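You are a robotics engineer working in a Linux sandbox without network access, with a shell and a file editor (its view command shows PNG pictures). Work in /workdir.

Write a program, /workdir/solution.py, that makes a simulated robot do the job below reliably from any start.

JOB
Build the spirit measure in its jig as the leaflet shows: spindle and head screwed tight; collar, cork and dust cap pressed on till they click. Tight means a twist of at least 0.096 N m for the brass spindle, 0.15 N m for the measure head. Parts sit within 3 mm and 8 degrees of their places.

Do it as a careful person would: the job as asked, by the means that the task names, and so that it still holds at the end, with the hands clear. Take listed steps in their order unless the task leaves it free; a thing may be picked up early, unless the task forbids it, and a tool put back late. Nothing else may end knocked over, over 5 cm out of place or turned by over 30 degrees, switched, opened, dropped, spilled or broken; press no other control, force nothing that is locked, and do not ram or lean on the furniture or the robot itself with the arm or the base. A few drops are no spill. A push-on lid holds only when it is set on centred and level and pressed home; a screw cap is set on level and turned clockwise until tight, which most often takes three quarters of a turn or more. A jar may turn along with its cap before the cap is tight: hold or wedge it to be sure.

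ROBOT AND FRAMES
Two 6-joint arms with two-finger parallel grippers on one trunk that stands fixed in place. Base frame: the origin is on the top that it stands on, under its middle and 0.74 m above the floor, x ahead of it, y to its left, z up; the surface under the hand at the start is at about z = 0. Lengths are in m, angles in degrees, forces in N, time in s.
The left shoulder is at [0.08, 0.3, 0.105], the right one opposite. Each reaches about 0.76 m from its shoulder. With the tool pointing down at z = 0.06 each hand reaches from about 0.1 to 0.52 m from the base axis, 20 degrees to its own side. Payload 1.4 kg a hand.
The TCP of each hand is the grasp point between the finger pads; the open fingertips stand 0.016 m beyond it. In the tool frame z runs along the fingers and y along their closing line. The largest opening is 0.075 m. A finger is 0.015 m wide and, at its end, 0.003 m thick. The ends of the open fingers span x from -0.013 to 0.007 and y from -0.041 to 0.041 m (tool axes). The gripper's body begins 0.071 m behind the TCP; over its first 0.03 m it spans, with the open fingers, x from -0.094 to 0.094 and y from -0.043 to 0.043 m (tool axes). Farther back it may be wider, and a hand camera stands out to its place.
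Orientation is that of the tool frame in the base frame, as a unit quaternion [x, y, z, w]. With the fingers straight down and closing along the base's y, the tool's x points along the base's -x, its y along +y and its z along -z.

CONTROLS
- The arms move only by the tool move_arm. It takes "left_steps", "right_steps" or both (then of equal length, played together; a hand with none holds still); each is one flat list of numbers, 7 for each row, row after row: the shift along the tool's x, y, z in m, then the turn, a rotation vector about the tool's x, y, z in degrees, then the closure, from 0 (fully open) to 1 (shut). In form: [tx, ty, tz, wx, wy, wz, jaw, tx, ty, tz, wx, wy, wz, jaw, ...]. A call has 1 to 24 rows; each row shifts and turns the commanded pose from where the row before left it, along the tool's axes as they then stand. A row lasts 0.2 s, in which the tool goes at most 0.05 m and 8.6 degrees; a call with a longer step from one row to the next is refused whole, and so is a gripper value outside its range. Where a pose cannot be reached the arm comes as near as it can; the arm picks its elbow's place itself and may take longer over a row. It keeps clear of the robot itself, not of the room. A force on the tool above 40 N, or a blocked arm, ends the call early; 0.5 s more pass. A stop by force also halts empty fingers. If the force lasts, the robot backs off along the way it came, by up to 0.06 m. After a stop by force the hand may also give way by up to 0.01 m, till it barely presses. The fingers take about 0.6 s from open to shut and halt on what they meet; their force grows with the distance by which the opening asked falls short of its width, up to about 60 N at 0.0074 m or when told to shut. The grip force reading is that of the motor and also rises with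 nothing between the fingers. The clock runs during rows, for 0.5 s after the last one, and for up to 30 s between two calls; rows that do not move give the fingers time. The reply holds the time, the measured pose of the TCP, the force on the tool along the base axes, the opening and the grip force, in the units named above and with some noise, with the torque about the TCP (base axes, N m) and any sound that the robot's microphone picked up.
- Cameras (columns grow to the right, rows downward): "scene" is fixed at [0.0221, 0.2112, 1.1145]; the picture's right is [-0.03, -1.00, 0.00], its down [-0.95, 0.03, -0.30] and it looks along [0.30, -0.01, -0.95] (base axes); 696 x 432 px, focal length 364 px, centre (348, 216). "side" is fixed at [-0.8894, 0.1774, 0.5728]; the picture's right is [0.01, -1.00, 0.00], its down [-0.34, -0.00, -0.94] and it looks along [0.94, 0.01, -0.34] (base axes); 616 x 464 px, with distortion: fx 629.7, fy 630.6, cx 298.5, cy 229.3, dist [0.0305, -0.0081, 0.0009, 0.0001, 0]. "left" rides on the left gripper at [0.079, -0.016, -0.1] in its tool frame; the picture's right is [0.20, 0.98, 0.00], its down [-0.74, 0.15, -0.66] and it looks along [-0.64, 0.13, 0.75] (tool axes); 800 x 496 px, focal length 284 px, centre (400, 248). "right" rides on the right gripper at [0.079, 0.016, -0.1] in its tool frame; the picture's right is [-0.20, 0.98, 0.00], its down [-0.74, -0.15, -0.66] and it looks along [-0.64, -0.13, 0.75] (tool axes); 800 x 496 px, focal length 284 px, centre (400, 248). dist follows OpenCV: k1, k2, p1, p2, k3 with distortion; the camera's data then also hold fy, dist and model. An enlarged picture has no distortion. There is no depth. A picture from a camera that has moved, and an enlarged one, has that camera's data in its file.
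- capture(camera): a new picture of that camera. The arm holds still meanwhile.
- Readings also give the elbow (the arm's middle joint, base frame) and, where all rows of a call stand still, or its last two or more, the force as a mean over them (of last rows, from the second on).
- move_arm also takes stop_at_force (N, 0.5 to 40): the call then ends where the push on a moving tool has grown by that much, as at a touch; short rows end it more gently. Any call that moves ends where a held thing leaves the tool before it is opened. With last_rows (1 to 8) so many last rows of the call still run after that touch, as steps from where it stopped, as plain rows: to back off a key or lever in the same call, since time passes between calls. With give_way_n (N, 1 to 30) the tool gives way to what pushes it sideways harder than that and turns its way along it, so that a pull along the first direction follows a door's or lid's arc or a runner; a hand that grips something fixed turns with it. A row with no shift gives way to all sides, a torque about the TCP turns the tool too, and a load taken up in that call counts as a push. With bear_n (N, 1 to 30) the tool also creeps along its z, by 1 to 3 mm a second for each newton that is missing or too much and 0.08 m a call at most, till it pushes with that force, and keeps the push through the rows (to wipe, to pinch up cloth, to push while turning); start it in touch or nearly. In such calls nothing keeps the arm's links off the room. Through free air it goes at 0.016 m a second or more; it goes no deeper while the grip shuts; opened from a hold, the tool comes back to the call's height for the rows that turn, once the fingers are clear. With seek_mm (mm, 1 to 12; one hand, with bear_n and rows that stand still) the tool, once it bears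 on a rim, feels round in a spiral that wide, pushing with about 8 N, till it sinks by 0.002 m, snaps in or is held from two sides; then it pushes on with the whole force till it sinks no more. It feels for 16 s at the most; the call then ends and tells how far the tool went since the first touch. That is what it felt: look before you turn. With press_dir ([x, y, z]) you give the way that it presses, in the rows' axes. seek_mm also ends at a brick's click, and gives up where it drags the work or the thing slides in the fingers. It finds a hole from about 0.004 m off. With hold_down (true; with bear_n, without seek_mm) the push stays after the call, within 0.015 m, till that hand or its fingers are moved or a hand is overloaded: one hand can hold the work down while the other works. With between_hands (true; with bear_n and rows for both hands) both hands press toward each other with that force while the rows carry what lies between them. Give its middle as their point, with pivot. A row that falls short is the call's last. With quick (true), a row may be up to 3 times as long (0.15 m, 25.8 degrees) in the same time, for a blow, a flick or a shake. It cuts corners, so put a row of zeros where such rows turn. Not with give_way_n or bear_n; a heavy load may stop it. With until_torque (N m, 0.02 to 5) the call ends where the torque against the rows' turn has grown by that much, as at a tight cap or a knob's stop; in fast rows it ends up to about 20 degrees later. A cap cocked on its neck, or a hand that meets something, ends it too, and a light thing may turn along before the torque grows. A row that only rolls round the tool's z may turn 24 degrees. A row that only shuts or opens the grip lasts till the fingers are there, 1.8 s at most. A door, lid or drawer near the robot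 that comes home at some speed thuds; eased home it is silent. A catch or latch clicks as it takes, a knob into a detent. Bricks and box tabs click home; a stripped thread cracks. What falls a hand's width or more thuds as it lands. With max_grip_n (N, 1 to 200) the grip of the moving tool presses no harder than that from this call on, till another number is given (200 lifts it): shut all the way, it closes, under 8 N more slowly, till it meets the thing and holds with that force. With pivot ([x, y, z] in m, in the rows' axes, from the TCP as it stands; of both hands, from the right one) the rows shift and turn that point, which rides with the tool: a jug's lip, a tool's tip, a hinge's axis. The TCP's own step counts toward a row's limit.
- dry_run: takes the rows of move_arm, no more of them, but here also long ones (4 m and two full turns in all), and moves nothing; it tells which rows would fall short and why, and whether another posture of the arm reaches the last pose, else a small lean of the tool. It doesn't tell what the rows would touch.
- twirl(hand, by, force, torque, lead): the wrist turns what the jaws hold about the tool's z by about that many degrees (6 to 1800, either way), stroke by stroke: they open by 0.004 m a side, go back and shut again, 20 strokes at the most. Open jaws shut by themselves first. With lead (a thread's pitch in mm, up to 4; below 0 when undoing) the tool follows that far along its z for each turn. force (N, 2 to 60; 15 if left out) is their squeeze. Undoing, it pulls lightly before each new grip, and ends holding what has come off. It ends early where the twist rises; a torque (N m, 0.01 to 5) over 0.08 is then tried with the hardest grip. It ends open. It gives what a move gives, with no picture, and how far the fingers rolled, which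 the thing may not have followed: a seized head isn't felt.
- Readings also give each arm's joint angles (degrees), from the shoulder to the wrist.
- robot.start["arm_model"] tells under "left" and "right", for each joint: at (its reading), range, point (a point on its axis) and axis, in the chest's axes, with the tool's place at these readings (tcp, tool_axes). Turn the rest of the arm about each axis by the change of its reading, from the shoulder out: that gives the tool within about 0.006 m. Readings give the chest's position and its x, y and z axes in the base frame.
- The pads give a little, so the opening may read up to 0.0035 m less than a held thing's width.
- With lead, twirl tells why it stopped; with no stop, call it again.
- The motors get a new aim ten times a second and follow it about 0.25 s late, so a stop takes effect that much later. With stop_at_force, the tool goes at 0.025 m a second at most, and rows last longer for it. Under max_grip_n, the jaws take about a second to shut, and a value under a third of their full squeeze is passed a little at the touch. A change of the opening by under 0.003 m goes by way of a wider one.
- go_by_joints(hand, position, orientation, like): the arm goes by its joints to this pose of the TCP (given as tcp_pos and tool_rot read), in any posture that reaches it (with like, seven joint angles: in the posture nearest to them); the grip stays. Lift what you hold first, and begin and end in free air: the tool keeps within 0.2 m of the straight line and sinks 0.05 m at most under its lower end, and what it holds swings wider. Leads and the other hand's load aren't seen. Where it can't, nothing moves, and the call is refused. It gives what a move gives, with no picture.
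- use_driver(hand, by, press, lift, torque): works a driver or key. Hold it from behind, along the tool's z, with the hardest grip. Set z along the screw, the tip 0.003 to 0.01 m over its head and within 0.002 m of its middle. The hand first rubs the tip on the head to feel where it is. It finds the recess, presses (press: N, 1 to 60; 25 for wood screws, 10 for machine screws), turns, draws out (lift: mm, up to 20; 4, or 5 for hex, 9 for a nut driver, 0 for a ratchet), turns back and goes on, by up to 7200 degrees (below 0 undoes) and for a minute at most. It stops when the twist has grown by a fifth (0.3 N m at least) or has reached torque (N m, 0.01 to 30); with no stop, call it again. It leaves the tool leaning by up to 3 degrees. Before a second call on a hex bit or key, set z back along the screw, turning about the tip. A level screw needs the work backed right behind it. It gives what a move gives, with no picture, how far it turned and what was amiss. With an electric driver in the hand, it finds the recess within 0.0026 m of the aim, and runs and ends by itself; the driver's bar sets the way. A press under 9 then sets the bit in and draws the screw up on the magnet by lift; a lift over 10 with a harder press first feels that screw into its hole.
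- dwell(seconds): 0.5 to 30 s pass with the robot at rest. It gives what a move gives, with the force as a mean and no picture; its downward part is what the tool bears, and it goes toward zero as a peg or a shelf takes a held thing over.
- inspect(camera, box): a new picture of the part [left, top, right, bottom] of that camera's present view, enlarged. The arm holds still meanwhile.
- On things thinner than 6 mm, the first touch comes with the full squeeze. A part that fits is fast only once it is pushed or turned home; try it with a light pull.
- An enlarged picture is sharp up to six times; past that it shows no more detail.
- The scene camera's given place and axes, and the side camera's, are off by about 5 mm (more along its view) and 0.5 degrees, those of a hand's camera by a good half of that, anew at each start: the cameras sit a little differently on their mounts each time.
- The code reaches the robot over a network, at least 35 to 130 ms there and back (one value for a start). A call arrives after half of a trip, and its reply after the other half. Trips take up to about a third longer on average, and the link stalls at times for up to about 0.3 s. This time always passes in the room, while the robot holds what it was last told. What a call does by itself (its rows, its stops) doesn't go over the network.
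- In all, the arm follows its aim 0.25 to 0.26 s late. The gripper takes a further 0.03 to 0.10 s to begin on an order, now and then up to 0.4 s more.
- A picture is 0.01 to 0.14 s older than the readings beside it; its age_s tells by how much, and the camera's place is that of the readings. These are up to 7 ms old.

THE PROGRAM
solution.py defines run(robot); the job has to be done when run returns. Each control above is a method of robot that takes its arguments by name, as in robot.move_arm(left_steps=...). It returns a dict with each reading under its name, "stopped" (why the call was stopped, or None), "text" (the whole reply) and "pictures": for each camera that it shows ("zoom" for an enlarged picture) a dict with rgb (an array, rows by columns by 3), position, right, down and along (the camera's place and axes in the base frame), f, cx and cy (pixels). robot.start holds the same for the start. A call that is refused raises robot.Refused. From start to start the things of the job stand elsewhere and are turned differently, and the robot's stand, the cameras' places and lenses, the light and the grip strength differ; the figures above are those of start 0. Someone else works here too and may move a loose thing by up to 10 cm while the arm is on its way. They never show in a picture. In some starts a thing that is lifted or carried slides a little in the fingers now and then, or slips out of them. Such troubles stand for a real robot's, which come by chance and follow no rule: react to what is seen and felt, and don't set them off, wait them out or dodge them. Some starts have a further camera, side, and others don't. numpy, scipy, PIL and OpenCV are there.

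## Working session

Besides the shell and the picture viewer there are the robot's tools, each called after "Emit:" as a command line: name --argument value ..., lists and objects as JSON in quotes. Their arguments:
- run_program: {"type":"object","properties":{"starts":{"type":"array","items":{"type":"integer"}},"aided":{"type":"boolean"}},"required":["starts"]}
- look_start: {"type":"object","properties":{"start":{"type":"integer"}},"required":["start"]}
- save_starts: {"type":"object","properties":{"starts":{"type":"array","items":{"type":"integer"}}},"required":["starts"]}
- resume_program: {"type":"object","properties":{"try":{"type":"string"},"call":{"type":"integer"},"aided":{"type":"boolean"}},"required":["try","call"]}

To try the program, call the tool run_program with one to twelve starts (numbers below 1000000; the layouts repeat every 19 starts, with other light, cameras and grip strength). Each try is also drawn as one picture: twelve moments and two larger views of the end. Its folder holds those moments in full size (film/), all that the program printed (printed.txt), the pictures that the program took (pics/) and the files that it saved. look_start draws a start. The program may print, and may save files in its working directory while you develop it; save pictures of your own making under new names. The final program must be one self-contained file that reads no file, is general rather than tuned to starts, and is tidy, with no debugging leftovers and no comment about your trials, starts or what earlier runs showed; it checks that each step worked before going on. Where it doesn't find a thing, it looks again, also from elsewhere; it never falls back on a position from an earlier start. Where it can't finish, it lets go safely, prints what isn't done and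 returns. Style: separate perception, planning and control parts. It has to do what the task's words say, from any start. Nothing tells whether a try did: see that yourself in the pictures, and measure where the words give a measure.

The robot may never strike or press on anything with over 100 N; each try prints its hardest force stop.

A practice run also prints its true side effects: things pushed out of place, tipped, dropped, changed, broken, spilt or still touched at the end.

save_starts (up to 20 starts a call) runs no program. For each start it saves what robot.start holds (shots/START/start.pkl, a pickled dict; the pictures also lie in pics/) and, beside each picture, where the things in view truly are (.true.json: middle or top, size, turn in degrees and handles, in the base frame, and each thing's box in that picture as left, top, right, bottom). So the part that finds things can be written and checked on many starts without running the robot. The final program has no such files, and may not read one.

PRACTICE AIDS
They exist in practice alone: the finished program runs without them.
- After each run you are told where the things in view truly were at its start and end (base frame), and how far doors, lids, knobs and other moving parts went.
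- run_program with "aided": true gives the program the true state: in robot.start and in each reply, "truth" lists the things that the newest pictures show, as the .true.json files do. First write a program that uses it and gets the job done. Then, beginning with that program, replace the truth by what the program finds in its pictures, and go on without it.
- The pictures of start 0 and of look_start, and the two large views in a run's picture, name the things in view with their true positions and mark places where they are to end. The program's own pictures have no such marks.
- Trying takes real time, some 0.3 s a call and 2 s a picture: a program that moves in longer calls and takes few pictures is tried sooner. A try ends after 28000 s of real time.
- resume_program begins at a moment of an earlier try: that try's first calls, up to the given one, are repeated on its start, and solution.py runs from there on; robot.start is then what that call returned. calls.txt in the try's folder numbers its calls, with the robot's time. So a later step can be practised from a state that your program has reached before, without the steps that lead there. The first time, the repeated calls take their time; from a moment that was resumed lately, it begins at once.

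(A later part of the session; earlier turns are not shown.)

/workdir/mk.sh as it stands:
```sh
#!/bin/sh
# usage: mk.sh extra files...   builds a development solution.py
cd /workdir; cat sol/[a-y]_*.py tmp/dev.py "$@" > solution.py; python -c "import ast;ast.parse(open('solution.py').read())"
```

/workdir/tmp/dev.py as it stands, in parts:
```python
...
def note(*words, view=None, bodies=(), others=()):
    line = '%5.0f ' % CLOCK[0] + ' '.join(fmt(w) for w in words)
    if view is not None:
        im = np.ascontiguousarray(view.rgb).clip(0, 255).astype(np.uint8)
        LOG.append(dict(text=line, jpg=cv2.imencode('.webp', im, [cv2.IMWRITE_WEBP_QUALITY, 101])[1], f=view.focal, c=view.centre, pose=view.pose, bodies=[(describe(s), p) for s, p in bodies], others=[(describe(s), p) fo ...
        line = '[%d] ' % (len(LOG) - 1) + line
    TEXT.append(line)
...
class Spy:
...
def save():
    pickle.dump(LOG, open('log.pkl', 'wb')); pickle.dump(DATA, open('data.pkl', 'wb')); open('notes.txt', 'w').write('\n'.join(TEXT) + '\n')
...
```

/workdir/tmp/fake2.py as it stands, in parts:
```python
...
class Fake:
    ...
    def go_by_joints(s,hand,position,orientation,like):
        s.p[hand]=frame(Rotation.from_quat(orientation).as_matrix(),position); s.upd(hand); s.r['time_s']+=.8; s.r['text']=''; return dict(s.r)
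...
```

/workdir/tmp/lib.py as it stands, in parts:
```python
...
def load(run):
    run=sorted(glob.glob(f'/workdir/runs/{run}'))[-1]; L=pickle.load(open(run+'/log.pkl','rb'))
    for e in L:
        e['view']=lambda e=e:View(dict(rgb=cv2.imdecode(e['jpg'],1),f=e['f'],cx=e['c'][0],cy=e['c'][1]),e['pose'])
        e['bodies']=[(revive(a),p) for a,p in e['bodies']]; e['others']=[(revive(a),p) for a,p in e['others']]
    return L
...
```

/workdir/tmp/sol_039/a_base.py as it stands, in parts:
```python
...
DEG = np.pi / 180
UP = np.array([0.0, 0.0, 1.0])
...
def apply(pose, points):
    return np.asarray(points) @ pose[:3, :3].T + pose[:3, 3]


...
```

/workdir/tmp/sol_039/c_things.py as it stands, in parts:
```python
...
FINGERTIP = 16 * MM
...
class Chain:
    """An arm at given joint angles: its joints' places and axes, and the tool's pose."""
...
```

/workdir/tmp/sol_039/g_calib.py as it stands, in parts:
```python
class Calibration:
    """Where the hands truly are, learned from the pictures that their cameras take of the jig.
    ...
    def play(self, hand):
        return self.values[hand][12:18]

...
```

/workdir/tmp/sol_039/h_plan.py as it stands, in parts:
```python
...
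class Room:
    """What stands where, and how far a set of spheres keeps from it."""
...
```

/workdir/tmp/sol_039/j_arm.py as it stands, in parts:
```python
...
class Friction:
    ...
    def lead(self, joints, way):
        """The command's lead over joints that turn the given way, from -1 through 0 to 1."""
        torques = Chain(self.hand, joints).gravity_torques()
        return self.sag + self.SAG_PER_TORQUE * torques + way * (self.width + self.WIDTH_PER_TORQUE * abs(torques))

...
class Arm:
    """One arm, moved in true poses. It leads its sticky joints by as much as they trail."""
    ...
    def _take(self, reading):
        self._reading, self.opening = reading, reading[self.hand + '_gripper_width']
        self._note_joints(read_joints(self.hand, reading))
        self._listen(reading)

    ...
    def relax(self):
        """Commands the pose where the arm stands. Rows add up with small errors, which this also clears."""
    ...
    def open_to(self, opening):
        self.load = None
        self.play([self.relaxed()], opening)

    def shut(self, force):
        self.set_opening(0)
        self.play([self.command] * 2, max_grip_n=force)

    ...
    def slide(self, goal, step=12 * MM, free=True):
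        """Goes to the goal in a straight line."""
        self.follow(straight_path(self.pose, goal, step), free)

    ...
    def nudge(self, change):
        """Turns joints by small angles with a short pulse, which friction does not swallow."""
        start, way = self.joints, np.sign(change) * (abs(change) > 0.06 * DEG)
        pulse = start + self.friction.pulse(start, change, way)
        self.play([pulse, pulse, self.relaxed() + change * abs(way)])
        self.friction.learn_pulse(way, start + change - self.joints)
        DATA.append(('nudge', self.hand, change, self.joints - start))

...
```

```bash
cd /workdir && ls -d runs/037* runs/038*; python - <<'E'
import pickle, numpy as np, glob
np.set_printoptions(precision=2, suppress=True, linewidth=200)
for r in sorted(glob.glob('runs/038*'))+sorted(glob.glob('runs/037*'))[:3]:
    D=pickle.load(open(r+'/data.pkl','rb'))
    print(r)
    for d in D:
        if d[0]=='call' and np.degrees(d[4][2])<52:
            print('  ',round(d[1],1), d[2], 'cmd', np.degrees(d[3][1:4]), 'q', np.degrees(d[4][1:4]), round(d[7]*1000,1)); last=True
        elif d[0]=='call': last=False
        elif d[0]=='nudge' and last: print('      nudge', np.degrees(d[2][1:4]), np.degrees(d[3][1:4]))
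E
grep -h -A14 "grasp right [67]" runs/038_start*/notes.txt | grep -v play | cut -c1-120 | head -80
```

```text
runs/037_start224
runs/037_start243
runs/037_start262
runs/037_start281
runs/038_start224
runs/038_start262
runs/038_start281
runs/038_start300
runs/038_start319
runs/038_start224
   40.8 right cmd [36.98 46.49 86.  ] q [37.22 46.73 85.82] 45.3
   57.4 right cmd [50.92 31.9  86.41] q [51.65 30.81 86.47] 45.3
   99.7 left cmd [47.09 37.21 86.47] q [47.54 36.82 86.31] 45.0
   115.7 left cmd [39.66 51.26 74.54] q [39.54 51.51 74.09] 45.0
   120.7 left cmd [47.3  37.53 86.47] q [47.74 37.33 86.42] 45.0
   148.5 right cmd [60.04 45.52  6.76] q [60.3  45.99  6.3 ] 28.5
   160.9 right cmd [59.44 48.25  2.64] q [59.71 48.42  2.95] 28.5
   167.5 right cmd [72.97 29.63  7.75] q [72.67 29.71  8.64] 28.5
   169.2 right cmd [74.16 28.04  7.27] q [74.81 28.1   7.1 ] 28.5
      nudge [ 1.08  0.   -1.87] [ 1.37 -0.15 -2.14]
   171.4 right cmd [74.16 28.04  7.27] q [74.05 29.49  6.32] 8.8
   174.4 right cmd [59.9  48.48  0.85] q [60.01 49.    0.1 ] 8.8
runs/038_start262
   50.7 right cmd [43.53 45.75 73.55] q [43.9  45.92 73.52] 45.6
   99.8 left cmd [36.78 49.67 76.52] q [37.13 49.83 76.14] 45.4
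   132.6 right cmd [58.39 49.97  2.03] q [58.65 50.36  1.8 ] 28.3
   139.2 right cmd [72.23 30.77  7.45] q [71.69 32.01  6.83] 28.3
   141.4 right cmd [72.86 31.3   4.29] q [72.99 31.81  4.41] 28.3
      nudge [ 1.1   0.   -3.22] [ 0.9   0.14 -3.02]
   143.8 right cmd [72.86 31.3   4.29] q [72.68 32.43  4.04] 8.5
   146.5 right cmd [59.29 49.73 -0.46] q [59.59 50.08 -0.51] 8.5
runs/038_start281
   36.6 right cmd [36.61 46.75 86.28] q [37.11 46.47 86.07] 44.9
   53.0 right cmd [50.32 32.64 86.4 ] q [50.52 32.88 86.06] 44.9
   88.7 left cmd [47.   37.77 86.47] q [47.57 37.37 86.38] 45.2
   101.3 left cmd [39.82 51.07 75.12] q [39.81 51.52 74.82] 45.2
   119.0 left cmd [47.11 38.03 86.5 ] q [47.28 38.48 86.08] 45.2
   119.8 left cmd [47.11 38.03 86.5 ] q [47.19 38.3  86.11] 45.2
   143.7 right cmd [59.49 47.73  3.15] q [59.47 48.68  2.58] 27.8
   148.6 right cmd [58.94 48.76  2.72] q [59.32 49.01  2.49] 27.8
   151.7 right cmd [72.17 30.72  7.57] q [71.9 32.2  7.4] 27.8
   153.8 right cmd [73.01 30.16  5.82] q [73.98 29.5   6.31] 27.8
      nudge [ 0.84  0.   -2.63] [ 1.44 -0.94 -2.17]
   156.0 right cmd [73.01 30.16  5.82] q [72.82 31.82  5.13] 8.5
   159.0 right cmd [59.28 49.44  0.41] q [59.97 49.2   0.29] 8.9
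runs/038_start300
   40.8 right cmd [38.37 43.69 85.66] q [38.5  44.2  85.49] 45.2
   54.9 right cmd [43.33 46.03 73.38] q [43.76 45.71 73.54] 45.2
   95.5 left cmd [47.56 36.67 86.96] q [48.09 36.6  86.61] 44.7
   108.2 left cmd [40.01 50.59 75.22] q [40.41 50.51 75.11] 44.7
   125.9 left cmd [47.44 37.27 86.72] q [48.13 36.63 86.41] 44.7
   126.6 left cmd [47.44 37.27 86.72] q [48.01 36.72 86.34] 44.7
   150.5 right cmd [58.28 50.06  1.97] q [58.79 50.19  1.59] 28.2
   156.9 right cmd [72.12 30.78  7.46] q [72.51 30.41  7.91] 28.2
   158.7 right cmd [73.27 29.07  7.26] q [73.15 29.4   6.74] 28.2
      nudge [ 0.81  0.   -1.24] [ 0.22  0.14 -1.81]
   159.9 right cmd [73.21 29.21  7.14] q [73.42 29.42  6.81] 28.2
      nudge [0.52 0.   0.45] [0.27 0.02 0.07]
   161.1 right cmd [73.21 29.24  7.1 ] q [72.52 31.31  6.5 ] 28.2
      nudge [0.25 0.   0.35] [-0.89  1.89 -0.31]
   163.2 right cmd [73.21 29.24  7.1 ] q [72.78 30.8   6.72] 8.8
   166.2 right cmd [59.   48.82  1.8 ] q [59.19 49.19  1.73] 8.8
runs/038_start319
   49.9 right cmd [45.21 42.62 77.54] q [43.38 46.41 75.44] 45.5
   51.5 right cmd [45.21 42.62 77.54] q [45.48 42.87 77.45] 45.5
   64.7 right cmd [44.35 44.17 76.25] q [40.78 51.01 71.91] 45.5
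   66.6 right cmd [44.35 44.17 76.25] q [44.19 44.99 75.92] 45.5
   99.9 left cmd [47.12 37.56 86.5 ] q [47.39 37.67 85.98] 44.9
   112.7 left cmd [39.78 51.08 74.98] q [40.1  50.99 74.86] 44.9
   130.6 left cmd [46.91 38.3  86.14] q [46.93 39.41 85.5 ] 44.9
   131.4 left cmd [46.91 38.3  86.14] q [46.87 39.41 85.43] 44.9
   155.0 right cmd [58.08 50.48  1.91] q [58.6  50.52  1.63] 28.6
   159.8 right cmd [58.99 48.62  2.94] q [59.67 48.2   3.31] 28.6
   162.8 right cmd [72.21 30.63  7.66] q [72.7  29.89  8.69] 28.6
   164.7 right cmd [73.72 28.32  7.47] q [75.76 26.22  8.5 ] 28.6
      nudge [ 0.91  0.   -1.9 ] [ 2.5  -2.23 -0.94]
   165.9 right cmd [74.65 26.09  9.15] q [76.08 23.5  11.01] 28.6
      nudge [-0.66  0.    0.73] [ 0.32 -2.73  2.51]
   167.1 right cmd [75.81 23.37 11.15] q [76.93 22.71 11.88] 28.6
      nudge [0.18 0.   0.22] [ 0.85 -0.79  0.87]
   168.3 right cmd [76.16 22.57 11.68] q [74.7  25.92  9.84] 28.6
      nudge [-0.32  0.   -0.13] [-2.23  3.22 -2.05]
   169.7 right cmd [74.79 25.79  9.33] q [74.52 27.53  9.02] 28.6
      nudge [ 0.53  0.   -0.42] [-0.18  1.6  -0.81]
   172.0 right cmd [74.79 25.79  9.33] q [74.9 26.1  9.4] 8.8
   175.4 right cmd [59.95 46.62  3.18] q [60.   47.72  1.33] 8.8
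runs/037_start224
   41.0 right cmd [36.95 46.59 85.88] q [37.08 46.99 85.62] 45.4
   56.4 right cmd [50.42 32.86 85.86] q [50.36 33.78 85.4 ] 45.4
   97.4 left cmd [47.18 37.26 86.65] q [47.56 37.08 86.  ] 45.0
   114.6 left cmd [39.79 50.86 75.02] q [39.71 51.42 74.62] 45.0
   125.6 left cmd [47.71 36.7  87.09] q [47.93 37.1  85.78] 45.0
   150.7 right cmd [72.49 22.6  15.12] q [73.57 22.08 16.08] 28.8
   171.6 right cmd [71.13 24.35 14.58] q [71.2  25.11 13.82] 28.8
   197.2 right cmd [71.52 31.9   6.78] q [71.37 31.28  7.08] 28.8
   199.3 right cmd [71.89 31.25  7.07] q [71.73 30.91  7.09] 28.8
   201.4 right cmd [72.14 30.8   7.32] q [72.2  30.01  7.51] 28.8
   203.2 right cmd [72.71 28.18  8.22] q [72.57 29.19  7.91] 42.8
   205.2 right cmd [70.14 27.98  9.02] q [70.58 28.39  8.3 ] 42.8
   226.9 right cmd [72.97 21.77 15.63] q [74.47 21.59 16.61] 27.8
   245.9 right cmd [70.73 25.22 14.22] q [69.77 28.4  12.42] 27.8
   264.9 right cmd [59.22 46.16  6.83] q [60.07 47.61  6.51] 27.8
   277.2 right cmd [58.62 49.69  1.81] q [59.35 48.83  2.7 ] 27.8
   282.5 right cmd [72.27 30.93  6.94] q [72.52 28.8   7.58] 27.8
   284.4 right cmd [72.32 30.85  6.88] q [71.59 32.38  6.08] 27.8
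   286.2 right cmd [72.42 30.37  7.39] q [72.03 32.11  6.9 ] 27.8
      nudge [0.41 0.   0.62] [-0.45  1.44  0.05]
   288.4 right cmd [72.42 30.37  7.39] q [72.09 32.01  6.92] 8.8
   290.4 right cmd [58.6  49.24  2.27] q [59.08 50.68  1.69] 8.8
runs/037_start243
   50.1 right cmd [45.59 42.2  77.68] q [45.27 42.81 77.14] 45.5
   63.2 right cmd [44.75 43.76 76.48] q [45.2  43.71 76.41] 45.5
   110.6 left cmd [43.77 36.86 86.72] q [44.52 36.21 86.5 ] 44.9
   111.6 left cmd [43.77 36.86 86.72] q [44.44 36.23 86.61] 44.9
   146.2 right cmd [70.32 26.93 13.59] q [69.97 26.67 14.67] 27.5
   165.8 right cmd [71.16 24.45 15.17] q [72.08 22.79 16.2 ] 27.5
   185.4 right cmd [58.85 48.63  3.41] q [58.06 50.91  2.14] 27.5
   190.0 right cmd [59.54 47.8   3.63] q [60.24 47.91  3.77] 27.5
   192.2 right cmd [73.26 28.78  8.89] q [73.08 27.8   9.7 ] 27.5
   194.3 right cmd [72.84 30.09  7.99] q [71.88 31.5   7.42] 27.5
   196.1 right cmd [72.9  29.88  7.78] q [73.11 30.33  7.74] 27.5
      nudge [ 0.51  0.   -0.18] [ 0.43  0.36 -0.3 ]
   197.4 right cmd [72.82 30.23  7.28] q [72.79 31.08  6.89] 27.5
      nudge [ 0.    0.   -0.38] [-0.32  0.75 -0.85]
   199.7 right cmd [72.82 30.23  7.28] q [72.4  31.78  6.47] 8.3
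   201.7 right cmd [59.07 49.3   1.86] q [59.11 51.39  1.21] 8.3
runs/037_start262
   54.4 right cmd [43.2  46.38 73.16] q [43.28 47.   72.71] 45.1
   109.7 left cmd [44.86 35.06 87.44] q [45.06 35.57 85.69] 44.8
   110.7 left cmd [44.86 35.06 87.44] q [45.02 35.4  86.1 ] 44.8
   145.4 right cmd [72.4  22.63 15.26] q [75.18 20.59 17.09] 27.9
   151.4 right cmd [60.51 45.64  4.1 ] q [59.69 47.61  2.71] 27.9
   153.8 right cmd [76.09 22.82 11.44] q [79.52 20.21 13.71] 27.9
   155.5 right cmd [79.54 19.16 14.06] q [79.7  17.71 13.32] 42.1
   158.1 right cmd [71.94 25.6   8.6 ] q [72.72 26.3   7.48] 42.1
   180.1 right cmd [71.23 24.94 14.07] q [73.07 23.95 16.05] 27.8
   186.1 right cmd [60.34 45.91  3.94] q [59.31 47.62  2.41] 27.8
   188.5 right cmd [75.43 24.11 10.76] q [78.09 21.11 13.23] 27.8
   190.1 right cmd [78.07 19.67 13.57] q [77.68 21.49 12.49] 41.8
   192.1 right cmd [70.87 27.35  8.77] q [70.85 29.77  7.99] 41.8
   213.0 right cmd [72.2  22.93 15.2 ] q [75.28 20.6  18.82] 27.6
   232.5 right cmd [70.66 25.14 14.47] q [69.28 27.49 13.  ] 27.6
   251.7 right cmd [59.29 45.86  7.14] q [60.3  47.58  6.97] 27.6
   257.4 right cmd [74.83 23.25 14.09] q [77.36 22.27 16.09] 27.6
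   259.1 right cmd [77.32 20.54 16.51] q [78.22 19.59 16.57] 41.4
   261.1 right cmd [70.57 26.72 12.22] q [69.84 30.8  10.44] 41.4
   283.7 right cmd [72.37 22.53 15.44] q [75.85 18.7  19.04] 28.1
   289.3 right cmd [60.68 45.25  4.37] q [59.01 46.67  2.77] 28.1
   291.9 right cmd [76.01 22.98 11.45] q [76. 23. 11.] 28.1
   293.6 right cmd [76.03 23.06 11.44] q [76.12 22.9  11.07] 28.1
   295.8 right cmd [76.03 23.13 11.41] q [75.49 24.09 10.4 ] 28.1
   297.5 right cmd [75.84 22.6  11.19] q [75.57 24.09 10.51] 41.8
   299.7 right cmd [71.36 26.13  9.19] q [72.28 26.01  9.52] 41.8
  139 grasp right 70.00 11.01 grip 54.56
[25]   149 seen: head 0.37/3 
[26]   149 locate measure head 0.79 [ 3.54 -1.08  0.16] z -0.03
[27]   149 locate measure head 0.86 [ 0.34  0.04 -0.13] z -0.16
  149 grasp right 72.00 10.87 grip 55.29
[28]   162 seen:  
[29]   162 locate measure head 0.79 [-0.93  2.14  0.15] z -0.01
[30]   162 locate measure head 0.89 [ 0.36  0.05 -0.13] z -0.14
  162 reach [ 26.98   2.66 -36.32]
[31]   168 locate measure head 0.55 [-0.29  0.27  0.48] z 0.34
  168 reach [ 3.2   1.02 -6.54]
  169 reach [-0.45  0.44  1.45]
  171 shut measure head 8.80 23.10
[32]   174 held measure head 0.56 [60.26 -0.15 27.84] [ 1.12 -0.15 -0.06] [-54.32   0.28]
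--
  124 grasp right 72.00 10.93 grip 55.36
[23]   133 seen:  
[24]   133 locate measure head 0.80 [1.4  0.3  0.29] z 0.06
[25]   133 locate measure head 0.90 [ 0.23  0.01 -0.09] z -0.04
  133 reach [ 29.16  -1.79 -38.08]
[26]   139 locate measure head 0.19 [0.1  0.8  0.73] z 0.70
[27]   139 wider measure head 0.63 [1.45 0.8  0.48]
  139 reach [ 5.98  0.13 -1.35]
  141 reach [ 0.87  0.15 -0.46]
  144 shut measure head 8.50 22.40
--
  134 grasp right 72.00 10.95 grip 55.38
[23]   144 seen:  
[24]   144 locate measure head 0.78 [-1.49 -2.34  0.28] z 0.03
[25]   144 locate measure head 0.87 [ 0.35  0.   -0.01] z 0.02
  149 reach [ 28.47   0.41 -35.99]
[26]   152 locate measure head 0.08 [-0.05 -0.14 -0.01] z 0.01
[27]   152 wider measure head 0.58 [-0.33  5.28  0.9 ]
  152 reach [ 5.    6.09 -0.41]
  154 reach [-0.11  0.95  1.84]
  156 shut measure head 8.50 30.70
--
  141 grasp right 72.00 10.95 grip 55.53
[25]   151 seen:  
[26]   151 locate measure head 0.81 [ 1.42 -0.75  0.5 ] z 0.10
[27]   151 locate measure head 0.90 [ 0.36  0.04 -0.01] z 0.09
  151 reach [ 28.53  -1.9  -38.71]
[28]   157 locate measure head 0.59 [-0.45  0.2   0.58] z 0.67
  157 reach [ 2.06 -0.74 -5.48]
  159 reach [-1.14  0.59 -8.46]
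  160 reach [-0.82 -0.9  -4.6 ]
  161 reach [ 1.74  0.11 -1.45]
--
  146 grasp right 72.00 11.15 grip 55.42
[23]   156 seen:  
[24]   156 locate measure head 0.86 [ 2.87 -3.65  0.68] z 0.38
[25]   156 locate measure head 0.87 [ 0.36  0.02 -0.08] z 0.31
  160 reach [ 28.26   2.45 -35.49]
[26]   163 locate measure head 0.56 [-0.08  3.15  0.97] z 1.28
  163 reach [ 3.45  4.28 -4.19]
  165 reach [-0.95  0.36  5.64]
  166 reach [-0.58  0.53 -3.24]
```

```bash
cd /workdir && sed -n 474,500p runs/039_start338/calls.txt | cut -c1-420; cat tmp/dev.py | head -120
```

```text
474 775.4 s capture
475 776.1 s inspect
476 776.5 s inspect
477 780.2 s move_arm
478 780.3 s inspect
479 781.8 s move_arm
480 783.3 s move_arm
481 784.5 s move_arm
482 786.7 s move_arm
483 786.7 s capture
484 788.0 s move_arm
485 790.6 s move_arm
486 794.6 s move_arm
487 797.2 s go_by_joints
488 797.2 s capture
489 797.9 s move_arm
490 799.2 s go_by_joints
491 799.2 s capture
492 890.2 s move_arm
493 891.9 s go_by_joints
494 896.2 s move_arm
495 897.3 s go_by_joints
496 904.3 s move_arm
497 905.4 s go_by_joints
498 914.6 s move_arm
499 915.7 s go_by_joints
500 922.7 s move_arm

import pickle, time
np.set_printoptions(precision=2, suppress=True, linewidth=220)
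LOG = []; TEXT = []; DATA = []; ROBOT = [None]; CLOCK = [0.0]
def fmt(a):
    if isinstance(a, (float, np.floating)): return '%.2f' % a
    return str(a)
def note(*words, view=None, bodies=(), others=()):
    line = '%5.0f ' % CLOCK[0] + ' '.join(fmt(w) for w in words)
    if view is not None:
        im = np.ascontiguousarray(view.rgb).clip(0, 255).astype(np.uint8)
        LOG.append(dict(text=line, jpg=cv2.imencode('.webp', im, [cv2.IMWRITE_WEBP_QUALITY, 101])[1], f=view.focal, c=view.centre, pose=view.pose, bodies=[(describe(s), p) for s, p in bodies], others=[(describe(s), p) for s, p in others]))
        line = '[%d] ' % (len(LOG) - 1) + line
    TEXT.append(line)
def describe(s):
    for n, t in SHAPES.items():
        if t is s: return n
    if isinstance(s, Group): return ('Group', [(describe(a), p) for a, p in s.bodies])
    if isinstance(s, Fingers): return (type(s).__name__, s.half * 2)
    return (type(s).__name__,)
class Spy:
    def __init__(s, robot): s._r = robot; s.start = robot.start; s.Refused = robot.Refused; s.truth = {t['name']: t for t in robot.start.get('truth', [])}; s.n = 0; ROBOT[0] = s
    def __getattr__(s, name):
        def call(**k):
            r = getattr(s._r, name)(**k); s.n += 1
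            CLOCK[0] = r.get('time_s', CLOCK[0])
            s.truth.update({t['name']: t for t in r.get('truth', [])})
            extra = [l for l in r['text'].split('\n') if l and not l.startswith(('left_', 'right_', 'time_s', 'chest')) and 'joints allow' not in l and 'stops so far' not in l] if name not in ('inspect', 'capture') else []
            if extra or r.get('stopped'): note('  call', s.n, name, str(r.get('stopped'))[:80], [e[:110] for e in extra if not e.startswith('stopped')])
            return r
        return call
def save():
    pickle.dump(LOG, open('log.pkl', 'wb')); pickle.dump(DATA, open('data.pkl', 'wb')); open('notes.txt', 'w').write('\n'.join(TEXT) + '\n')
WORLD = {}; OVER = {}
def TRUE(name, fresh=False):
    if not ROBOT[0].truth: return
    if fresh: ROBOT[0].capture(camera='scene')
    t = ROBOT[0].truth.get(name)
    if t: note('   true', name, t['foot_top_z'], 'yaw', t['yaw'], 'tilt', t['tilt'], t['centre'][:2])
def SEEN(sight, found, room):
    T = ROBOT[0].truth; words = []
    for n, f in found.items():
        e = np.linalg.norm((f.pose - room.loose[n])[:2, 3]) * 1000 if n in room.loose else -np.linalg.norm(f.pose[:2, 3] - T[n]['centre'][:2]) * 1000 if n in T else -1
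        words.append('%s %.2f/%.0f%s' % (n.split()[0 if 'seal' in n else 1], f.merit, e, '!!' if abs(e) > 25 else ''))
    note('seen:', ', '.join(words), '' if room.rest is not None else 'NO REST', view=sight.view, bodies=[(SHAPES[n], f.pose) for n, f in found.items()])
    LOG[-1]['seen'] = np.packbits(sight.seen > 0); LOG[-1]['truth'] = dict(T)
def TROUBLE(name, failure):
    TRUE(name, True); CHECKPOINT('trouble')
def CHECKPOINT(label, extra=None):
    room, arms = WORLD['room'], WORLD['arms']
    plain = lambda o, skip: {k: v for k, v in o.__dict__.items() if k not in skip}
    state = dict(n=ROBOT[0].n, cal=room.calibration.__dict__, room=plain(room, ['calibration']), more=WORLD.get('more', lambda: None)(),
                 arms={h: (plain(a, ['robot', 'room', 'calibration', 'friction', 'load', '_reading', '_lens']), a.friction.__dict__, a.load and (describe(a.load[0]), a.load[1]),
                           {k: v for k, v in a._lens.items() if k != 'rgb'}) for h, a in arms.items()})
    WORLD.setdefault('ck', {})[ROBOT[0].n] = pickle.dumps(state)
    pickle.dump(WORLD['ck'], open('ck.pkl', 'wb')); note('checkpoint', label, 'call', ROBOT[0].n)
def restore(robot, run, n):
    state = pickle.loads(pickle.load(open('/workdir/runs/%s/ck.pkl' % run, 'rb'))[n])
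    room = Room(Calibration()); room.calibration.__dict__.update(state['cal']); room.__dict__.update(state['room']); arms = {}
    for h, (d, f, load, lens) in state['arms'].items():
        a = arms[h] = Arm.__new__(Arm); a.__dict__.update(d); a.robot, a.room, a.calibration = robot, room, room.calibration
        a.friction = Friction(h); a.friction.__dict__.update(f); a.load = load and (SHAPES[load[0]], load[1]); a._reading = robot.start
        a._lens = dict(lens, rgb=np.zeros((496, 800, 3), np.uint8))
    robot.n = n
    return room, arms, state
def restore_builder(robot, run, n):
    room, arms, state = restore(robot, run, n)
    b = Builder.__new__(Builder); b.room, b.arms = room, arms; b.lookout = Lookout(robot, room, arms); b.scout = Scout(room, arms, b.lookout); b.inspector = Inspector(room); b.handler = Handler(room, b.inspector)
    b.hands, hand, b.lookout.scene_error = state['more']; b.arm = arms.get(hand); watch(b)
    return b
def watch(b):
    WORLD.update(room=b.room, arms=b.arms, more=lambda: (b.hands, b.arm and b.arm.hand, b.lookout.scene_error))
```

```bash
cd /workdir && cat > tmp/run_x.py <<'E'

def run(robot):
    robot = Spy(robot)
    try:
        room = Room(Calibration()); arm = Arm(robot, 'right', room)
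        def show(label): note(label.ljust(12), 'cmd', arm.command[1:4] / DEG, 'q', arm.joints[1:4] / DEG, 'tip', apply(arm.pose, UP * FINGERTIP) * 1000)
        def go(command):
            pose = Chain('right', command).tool
            arm._take(robot.go_by_joints(hand='right', position=pose[:3, 3].tolist(), like=arm._reading['right_joint angles'], orientation=Rotation.from_matrix(pose[:3, :3]).as_quat().tolist()))
            arm.command, arm._commanded_pose = command, pose
        hover = np.radians([0, 50, 50, 2, 0, 0]); goal = np.radians([0, 64, 31, 7, 0, 0])
        go(hover); show('hover')
        for trial in range(3):
            arm.slide(Chain('right', hover).tool); arm.relax(); show('hover')
            arm.slide(Chain('right', goal).tool); show('slide')
            if trial: arm.relax(); show('relax')
            for _ in range(4):
                arm.play([arm.command] * 2); show('zero')
            for change in ([1, 0, -2], [-.6, 0, .7], [.4, 0, 0], [-.4, 0, 0], [0, 0, 1], [0, 0, -1]):
                arm.nudge(np.radians([0, *change, 0, 0])); show(str(change))
                if trial == 2: arm.relax(); show('relax')
            arm.shut(20); show('shut'); arm.open_to(0.03); show('open')
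        for trial in range(2):
            go(hover); show('hover')
            way = np.sign(goal - hover)
            go(goal + arm.friction.lead(goal, way)); show('go'); arm.relax(); show('relax')
            for change in ([1, 0, -2], [-.6, 0, .7], [.4, 0, 0], [-.4, 0, 0], [0, 0, 1], [0, 0, -1]):
                change = np.radians([0, *change, 0, 0]); target = arm.joints + change
                go(target + arm.friction.lead(target, np.sign(change))); show(str(change[1:4] / DEG)); arm.relax(); show('relax')
            arm.shut(20); show('shut'); arm.open_to(0.03); show('open')
        go(hover)
    except Exception:
        import traceback; note(traceback.format_exc())
    finally:
        save()
E
./mk.sh tmp/run_x.py
```

```text
(no output)
```

Emit:
run_program --starts '[338]'

```text
start 338: the program ran to its end; ended at 108 s after 89 calls; force stops 0; side effects: none; picture: runs/040_start338/film.png
truly, at the start (base frame, m): push bar middle [0.443, -0.086, 0.025], turned 146.0 degrees; return spring middle [0.357, -0.087, 0.009], turned -10.0 degrees; chrome housing middle [0.03, 0.145, 0.011], turned 26.0 degrees; red seal middle [0.213, -0.031, 0.015], turned 3.0 degrees; sight tube middle [0.428, 0.115, 0.017], turned 63.0 degrees; green seal middle [0.139, -0.036, 0.015], turned 3.0 degrees; brass spindle middle [0.361, -0.138, 0.027], turned -177.0 degrees; measure head middle [0.78, -0.159, 0.031], turned -75.0 degrees; copper collar middle [0.67, -0.024, 0.006], turned 163.0 degrees; tapered cork middle [0.342, 0.095, 0.014], turned 19.0 degrees; dust cap middle [0.654, 0.107, 0.007], turned -53.0 degrees; leaflet middle [0.542, 0.308, 0.133], turned -12.0 degrees; seal rest middle [0.176, -0.033, 0.006], turned 3.0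 degrees
truly, at the end (base frame, m): push bar middle [0.443, -0.086, 0.025], turned 146.0 degrees; return spring middle [0.357, -0.087, 0.009], turned -10.0 degrees; chrome housing middle [0.03, 0.145, 0.011], turned 26.0 degrees; red seal middle [0.213, -0.031, 0.015], turned 3.0 degrees; sight tube middle [0.428, 0.115, 0.017], turned 63.0 degrees; green seal middle [0.139, -0.036, 0.015], turned 3.0 degrees; brass spindle middle [0.361, -0.138, 0.027], turned -177.0 degrees; measure head middle [0.78, -0.159, 0.031], turned -75.0 degrees; copper collar middle [0.67, -0.024, 0.006], turned 163.0 degrees; tapered cork middle [0.342, 0.095, 0.014], turned 19.0 degrees; dust cap middle [0.654, 0.107, 0.007], turned -53.0 degrees; leaflet middle [0.542, 0.308, 0.133], turned -12.0 degrees; seal rest middle [0.176, -0.033, 0.006], turned 3.0 degrees
```

```bash
cd /workdir && cat runs/040_start338/notes.txt | cut -c1-150
```

```text
    1 hover        cmd [50. 50.  2.] q [48.39 50.79  6.9 ] tip [ 761.54 -290.53  174.74]
    4 hover        cmd [48.91 49.31  1.11] q [49.51 49.09  1.38] tip [ 776.31 -300.7   198.78]
    7 slide        cmd [62.99 30.4   6.45] q [63.06 29.67  6.89] tip [ 807.97 -300.15  173.71]
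    8 zero         cmd [62.99 30.4   6.45] q [63.06 30.57  6.89] tip [ 807.16 -300.33  165.98]
    9 zero         cmd [62.99 30.4   6.45] q [63.09 30.5   6.91] tip [ 807.21 -300.33  166.11]
   10 zero         cmd [62.99 30.4   6.45] q [63.09 30.5   6.91] tip [ 807.21 -300.33  166.2 ]
   11 zero         cmd [62.99 30.4   6.45] q [63.09 30.49  6.89] tip [ 807.25 -300.29  166.35]
   12 [1, 0, -2]   cmd [63.68 30.38  4.78] q [63.63 32.    4.18] tip [ 810.46 -301.54  157.15]
   13 [-0.6, 0, 0.7] cmd [62.63 31.89  4.78] q [63.2  32.31  5.32] tip [ 808.1  -301.33  155.88]
   15 [0.4, 0, 0]  cmd [63.2  32.2   5.21] q [63.25 33.26  4.88] tip [ 807.46 -301.1   148.21]
   16 [-0.4, 0, 0] cmd [62.45 33.15  4.78] q [61.61 34.51  4.2 ] tip [ 805.69 -301.1   161.25]
   17 [0, 0, 1]    cmd [61.21 34.4   5.09] q [62.05 33.52  5.3 ] tip [ 805.64 -300.64  160.21]
   18 [0, 0, -1]   cmd [61.65 33.42  4.2 ] q [62.  33.7  4.5] tip [ 806.48 -300.2   162.02]
   24 shut         cmd [61.65 33.42  4.2 ] q [62.1  33.49  4.59] tip [ 806.72 -300.46  162.31]
   25 open         cmd [61.7  33.39  4.48] q [62.22 33.23  4.72] tip [ 807.01 -301.15  162.74]
   28 hover        cmd [49.01 49.48  0.49] q [49.52 49.29  0.78] tip [ 777.03 -300.01  199.54]
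   31 SHORT [ 0.1   1.25 -2.42  1.2   0.11  0.13]
   31 slide        cmd [63.03 30.47  6.42] q [62.17 33.    5.32] tip [ 806.32 -301.1   163.  ]
   32 relax        cmd [61.78 32.9   5.22] q [61.89 33.52  5.05] tip [ 805.74 -300.83  162.75]
   33 zero         cmd [61.78 32.9   5.22] q [61.89 33.51  5.01] tip [ 805.82 -300.83  163.04]
   34 zero         cmd [61.78 32.9   5.22] q [61.89 33.51  5.01] tip [ 805.82 -300.83  163.13]
   35 zero         cmd [61.78 32.9   5.22] q [61.89 33.49  5.  ] tip [ 805.86 -300.73  163.31]
   36 zero         cmd [61.78 32.9   5.22] q [61.91 33.42  5.02] tip [ 805.92 -300.73  163.52]
   38 [1, 0, -2]   cmd [62.52 33.31  2.92] q [63.58 33.29  3.5 ] tip [ 810.04 -301.09  149.56]
   39 [-0.6, 0, 0.7] cmd [62.58 33.18  4.09] q [62.64 34.82  3.3 ] tip [ 807.72 -301.82  149.22]
   40 [0.4, 0, 0]  cmd [62.65 34.72  3.19] q [64.21 31.93  4.85] tip [ 810.17 -302.05  148.2 ]
   41 [-0.4, 0, 0] cmd [63.41 31.83  4.74] q [64.43 30.51  5.09] tip [ 811.54 -301.75  156.61]
   42 [0, 0, 1]    cmd [64.03 30.41  5.98] q [65.01 29.3   6.89] tip [ 810.3  -301.84  151.9 ]
   44 [0, 0, -1]   cmd [64.62 29.2   5.79] q [65.29 28.79  6.  ] tip [ 812.3  -301.66  155.88]
   46 shut         cmd [64.62 29.2   5.79] q [65.28 28.78  6.  ] tip [ 812.3  -301.84  155.97]
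   47 open         cmd [64.88 28.68  5.9 ] q [66.74 25.7   7.58] tip [ 814.13 -301.56  157.77]
   51 hover        cmd [48.94 49.86 -0.19] q [49.39 49.8   0.02] tip [ 777.32 -300.97  199.74]
   55 slide        cmd [63.04 30.44  6.42] q [62.7  32.3   5.82] tip [ 806.78 -300.57  160.22]
   56 relax        cmd [62.37 32.09  5.77] q [62.4  32.9   5.48] tip [ 806.17 -300.48  159.77]
   57 zero         cmd [62.37 32.09  5.77] q [62.39 32.89  5.48] tip [ 806.16 -300.48  159.95]
   58 zero         cmd [62.37 32.09  5.77] q [62.38 32.89  5.48] tip [ 806.16 -300.48  160.04]
   59 zero         cmd [62.37 32.09  5.77] q [62.38 32.88  5.48] tip [ 806.18 -300.47  160.22]
   60 zero         cmd [62.37 32.09  5.77] q [62.43 32.82  5.5 ] tip [ 806.25 -300.38  159.98]
   61 [1, 0, -2]   cmd [63.11 32.6   3.45] q [64.47 31.79  4.3 ] tip [ 811.2  -300.1   147.71]
   62 relax        cmd [64.14 31.57  4.25] q [64.3  32.1   4.19] tip [ 810.88 -300.19  147.65]
   63 [-0.6, 0, 0.7] cmd [63.38 31.88  4.84] q [63.9 32.7  5.1] tip [ 808.54 -299.66  144.48]
   64 relax        cmd [63.58 32.48  5.05] q [63.92 32.94  5.14] tip [ 808.18 -300.25  142.01]
   65 [0.4, 0, 0]  cmd [64.   32.72  5.09] q [64.89 32.2   5.5 ] tip [ 809.1  -299.98  134.6 ]
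   66 relax        cmd [64.56 31.98  5.45] q [64.78 32.39  5.4 ] tip [ 808.89 -300.25  134.62]
   67 [-0.4, 0, 0] cmd [64.05 32.17  5.35] q [64.23 33.    5.09] tip [ 808.08 -299.71  137.23]
   68 relax        cmd [63.9  32.78  5.04] q [64.29 32.91  5.12] tip [ 808.17 -300.42  137.02]
   69 [0, 0, 1]    cmd [63.96 32.69  6.08] q [64.23 33.02  6.1 ] tip [ 806.49 -300.83  133.53]
   70 relax        cmd [63.9  32.8   6.05] q [64.19 33.11  6.02] tip [ 806.42 -300.92  133.45]
   71 [0, 0, -1]   cmd [63.86 32.89  4.97] q [64.5  32.39  4.69] tip [ 809.79 -300.6   140.56]
   72 relax        cmd [64.17 32.17  4.64] q [64.52 32.4   4.69] tip [ 809.79 -300.88  140.28]
   74 shut         cmd [64.17 32.17  4.64] q [64.34 32.72  4.51] tip [ 809.57 -301.06  140.59]
   75 open         cmd [64.01 32.5   4.46] q [64.34 32.7   4.47] tip [ 809.66 -301.06  140.79]
   76 hover        cmd [50. 50.  2.] q [51.66 49.11  0.82] tip [ 780.19 -300.38  174.37]
   77 go           cmd [66.24 29.33  8.85] q [65.49 30.    8.  ] tip [ 807.77 -300.24  135.33]
   78 relax        cmd [65.16 29.78  7.95] q [66.87 27.77  9.58] tip [ 808.38 -300.72  130.12]
   79 [ 1.  0. -2.] cmd [70.13 27.55  5.64] q [68.67 26.86  8.37] tip [ 812.28 -300.61  119.21]
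   80 relax        cmd [68.33 26.64  8.32] q [69.28 25.5   8.12] tip [ 814.72 -300.81  123.82]
   80 [-0.6  0.   0.7] cmd [65.75 25.29 10.66] q [68.67 24.5   9.42] tip [ 813.52 -300.53  135.53]
   81 relax        cmd [68.33 24.28  9.37] q [68.2  24.7   9.41] tip [ 813.06 -300.9   139.82]
   82 [0.4 0.  0. ] cmd [70.87 24.49  9.36] q [69.37 22.68 10.6 ] tip [ 813.67 -300.61  137.11]
   83 relax        cmd [69.04 22.47 10.55] q [69.61 22.41 10.91] tip [ 813.51 -300.89  135.1 ]
   84 [-0.4  0.   0. ] cmd [66.28 22.19 10.86] q [69.78 21.81 11.73] tip [ 812.68 -300.43  134.59]
   84 relax        cmd [69.44 21.59 11.68] q [68.6  21.69 11.19] tip [ 812.69 -300.7   152.26]
   85 [0. 0. 1.]   cmd [68.27 21.48 14.03] q [67.91 24.29 10.78] tip [ 810.49 -300.48  140.68]
   86 relax        cmd [67.58 24.08 10.74] q [67.67 25.3  11.22] tip [ 808.69 -300.43  134.13]
   87 [ 0.  0. -1.] cmd [67.34 25.08  8.28] q [67.6 25.4 10.5] tip [ 809.6  -300.62  136.47]
   88 relax        cmd [67.27 25.19 10.45] q [67.19 26.08 10.07] tip [ 809.4  -300.71  137.76]
   90 shut         cmd [67.27 25.19 10.45] q [66.33 27.52  9.11] tip [ 808.99 -300.62  140.4 ]
   91 open         cmd [66.   27.3   9.07] q [66.52 27.02  9.32] tip [ 809.46 -300.99  141.65]
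   92 hover        cmd [50. 50.  2.] q [51.6  49.41  3.21] tip [ 775.15 -300.44  162.67]
   93 go           cmd [66.24 29.33  8.85] q [64.91 30.8   7.5 ] tip [ 807.32 -300.38  137.91]
   94 relax        cmd [64.58 30.58  7.45] q [65.63 29.82  8.62] tip [ 806.91 -300.36  132.58]
   95 [ 1.  0. -2.] cmd [68.88 29.6   4.68] q [66.36 29.57  6.09] tip [ 812.03 -300.48  135.09]
   96 relax        cmd [66.03 29.35  6.04] q [66.98 28.69  6.19] tip [ 813.35 -300.89  134.4 ]
   96 [-0.6  0.   0.7] cmd [63.46 28.47  8.74] q [66.72 27.31  7.89] tip [ 812.02 -300.98  143.01]
   97 relax        cmd [66.39 27.09  7.84] q [65.94 28.32  7.5 ] tip [ 810.75 -300.89  145.3 ]
   98 [0.4 0.  0. ] cmd [68.59 28.1   7.45] q [66.27 27.9   7.72] tip [ 811.22 -301.16  144.05]
   99 relax        cmd [65.94 27.68  7.67] q [67.07 26.57  8.38] tip [ 812.18 -301.16  142.79]
  100 [-0.4  0.   0. ] cmd [63.75 26.35  8.33] q [67.14 25.42  9.11] tip [ 812.12 -301.07  148.55]
  100 relax        cmd [66.81 25.21  9.06] q [65.99 25.89  8.61] tip [ 811.28 -300.71  160.73]
  101 [0. 0. 1.]   cmd [65.66 25.67 11.45] q [66.45 25.18  9.81] tip [ 810.55 -300.52  156.52]
  102 relax        cmd [66.12 24.97  9.76] q [66.96 24.38 10.39] tip [ 810.7  -300.81  154.47]
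  103 [ 0.  0. -1.] cmd [66.63 24.16  7.44] q [68.21 22.61 10.21] tip [ 813.48 -300.9   153.89]
  104 relax        cmd [67.88 22.39 10.16] q [67.81 22.81  9.4 ] tip [ 814.16 -300.99  160.32]
  106 shut         cmd [67.88 22.39 10.16] q [68.33 24.01  9.69] tip [ 813.26 -300.99  142.75]
  107 open         cmd [68.   23.79  9.64] q [68.66 21.88 10.41] tip [ 814.23 -300.99  153.89]
```

```bash
cd /workdir && cat tmp/fake2.py | head -90; grep -n "class Failure" -A14 sol/a_base.py; grep -n "LOWEST\|STRETCHED\|stretched" sol/*.py | cut -c1-170; grep -l "copper collar" runs/*start15/notes.txt runs/*start34/notes.txt runs/*start53/notes.txt runs/*start72/notes.txt runs/*start91/notes.txt runs/*start110/notes.txt runs/*start205/notes.txt 2>/dev/null
```

```text
# stand-in robot with stubbed vision, for catching programming errors in planning and control
exec(open('solution.py').read())
import sys,os
N=int(sys.argv[1]); LAY=pickle.load(open('/workdir/tmp/layouts.pkl','rb'))[N%19]
class Fake:
    class Refused(Exception): pass
    def __init__(s,n):
        s.start=pickle.load(open(f'/workdir/shots/{n}/start.pkl','rb')); s.start['truth']=list(LAY.values()); s.r=dict(s.start); s.p={h:read_pose(h,s.r) for h in SIDES}
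        s.m={h:inverse(s.p[h])@camera_pose(s.r['pictures'][h]) for h in SIDES}; s.r['stopped']=None
    def upd(s,h):
        q=np.degrees(joints_for(h,s.p[h])); g=SIDES[h]
        s.r.update({h+'_tcp_pos':s.p[h][:3,3],h+'_tool_rot':Rotation.from_matrix(s.p[h][:3,:3]).as_quat(),h+'_joint angles':[-g*q[0],q[1],0,q[2],q[3],90-g*q[4],-g*q[5]]})
    def move_arm(s,**k):
        for h in SIDES:
            rows=np.reshape(k.get(h+'_steps',[]),(-1,7)); assert len(rows)<=24
            for r in rows:
                assert np.linalg.norm(r[:3])<=.05 and np.linalg.norm(r[3:6])<=8.6
                s.p[h]=s.p[h]@twist(np.r_[r[:3],np.radians(r[3:6])]); s.r[h+'_gripper_width']=.075*(1-r[6]) or CUR[1]; s.r['time_s']+=.2
            if len(rows): s.upd(h)
        s.r['time_s']+=.6; s.r['text']=''; return dict(s.r)
    def go_by_joints(s,hand,position,orientation,like):
        s.p[hand]=frame(Rotation.from_quat(orientation).as_matrix(),position); s.upd(hand); s.r['time_s']+=.8; s.r['text']=''; return dict(s.r)
    def capture(s,camera):
        p=dict(s.start['pictures'][camera])
        if camera in SIDES: C=s.p[camera]@s.m[camera]; p.update(position=C[:3,3],right=C[:3,0],down=C[:3,1],along=C[:3,2])
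        return dict(pictures={camera:p},text='')
    def inspect(s,camera,box):
        p=s.capture(camera)['pictures'][camera]; H,W=p['rgb'].shape[:2]; k=W/(box[2]-box[0])
        p.update(rgb=cv2.resize(p['rgb'][box[1]:box[3],box[0]:box[2]],(W,H)),f=p['f']*k,cx=(p['cx']-box[0])*k,cy=(p['cy']-box[1])*k)
        return dict(pictures={'zoom':p},text='')
CUR=[None,0]
_take=Handler.take
def take(self,arm,name,grasp,fit): CUR[:]=name,grasp.width; return _take(self,arm,name,grasp,fit)
Handler.take=take
def fit_outline(view,shape,guess,spread,*a,**k): return Fit(guess, spread.copy() if np.ndim(spread)==2 else np.diag(np.square(spread)), .9, 100)
def fit_jig(view,guess,others,doubt): return Fit(guess,np.eye(6)*1e-6,.9,100)
_note=note
def note(*w,**k):
    _note(*w)
    if 'view' in k: LOG.append({})
_roam=Route.roam
def roam(self,m):
    t=time.time(); w=_roam(self,m); print('roam',m,w and len(w),'%.1f s'%(time.time()-t),CUR); return w
Route.roam=roam
_screw=Fitter.screw; FIT=[None]
def screw(self): FIT[0]=self; return _screw(self)
Fitter.screw=screw
_turn=Arm.turn
def turn(self,*a,**k):
    _turn(self,*a,**k); f=FIT[0]; return max(0,f.thread.turned-f.step.turns*2*np.pi)*1.2
Arm.turn=turn
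_sink=Fitter.sink
def sink(self): _sink(self); return True
Fitter.sink=sink
class Seen:
    def __init__(s,p): s.pose,s.merit=p,1
def truth_pose(t): return upright(np.array(t['centre']) - UP * SHAPES[t['name']].height / 2, t['yaw'] * DEG)
def loose_parts(self,sight,reach):
    room=self.room; t=LAY['seal rest']; room.rest=upright(np.array(t['centre']) * [1, 1, 0], t['yaw'] * DEG)
    return {n:Seen(truth_pose(LAY[n])) for n in STEPS if n not in room.loose and n not in room.built}
Lookout.loose_parts=loose_parts
def identify(self,arm,name,middles,search,level=None):
    m=np.reshape(middles,(-1,3))[0]; return upright(m-UP*SHAPES[name].height/2,LAY[name]['yaw']*DEG)
Inspector.identify=identify
_press=Fitter.press
def press(self): _press(self); self.sounds.append('snap')
Fitter.press=press
_th=Fitter.take_hold
def take_hold(self,h): CUR[:]=self.name,usual_width(self.name); return _th(self,h)
Fitter.take_hold=take_hold
if len(sys.argv)>2: exec(open(sys.argv[2]).read())
os.chdir('/tmp'); t=time.time()
try: run(Fake(N))
finally: open('/tmp/fake_notes%d.txt'%N,'w').write('\n'.join(TEXT)); print('\n'.join(l[:200] for l in TEXT if any(w in l for w in ('relay','FAIL')))[:5000],time.time()-t, CLOCK)
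room=WORLD['room']
print('done',N,len(room.built))
22:class Failure(Exception):
23-    """A step that did not work."""
24-
25-
26-class Stopped(Failure):
27-    """The robot has ended a move early."""
28-
29-
30-class Dropped(Failure):
31-    """The held part has left the fingers."""
32-
33-
34-# ======================================================================================
35-# Geometry
36-# ======================================================================================
sol/c_things.py:198:LOWEST = np.array([-143, -83, 22, -84, -84, -113]) * DEG
sol/c_things.py:200:STRETCHED = 45 * DEG    # below this angle of the elbow, small moves of the tool take large ones of the joints
sol/g_calib.py:47:        return joints if np.all((joints > LOWEST - slack) & (joints < HIGHEST + slack)) else None
sol/i_carry.py:65:    near_end = np.maximum(0, 1 - np.minimum(joints - LOWEST, HIGHEST - joints) / (10 * DEG))
sol/i_carry.py:103:            stretch = max(0, STRETCHED - room.calibration.motor_joints(hand, shifted(pose, retreat))[2])
sol/j_arm.py:64:    def stretched(self):
sol/j_arm.py:65:        return self.joints[2] < STRETCHED
sol/j_arm.py:112:        commands = np.clip(commands, LOWEST - 3.5 * DEG, HIGHEST + 3.5 * DEG)
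sol/j_arm.py:143:        command = np.clip(self.relaxed(), LOWEST - 3.5 * DEG, HIGHEST + 3.5 * DEG)
sol/j_arm.py:179:            rows = int(abs(joints - path[-1])[1:3].max() / ((2 if joints[2] < STRETCHED else 6) * DEG)) + 1
sol/n_hands.py:33:            upward = 2.2 if arm.stretched else 1.0 if grasp.grip < 2 * MM else 1.6
sol/n_hands.py:36:            if np.linalg.norm(miss) < (25 if slides and arm.stretched else 8) * MM:
sol/n_hands.py:37:                arm.nudge(arm.correction(grasp.aim, tip, (5 if arm.stretched else 2) * DEG))
runs/024_start15/notes.txt
runs/024_start34/notes.txt
runs/024_start53/notes.txt
runs/024_start72/notes.txt
runs/025_start91/notes.txt
runs/025_start110/notes.txt
runs/029_start205/notes.txt
```

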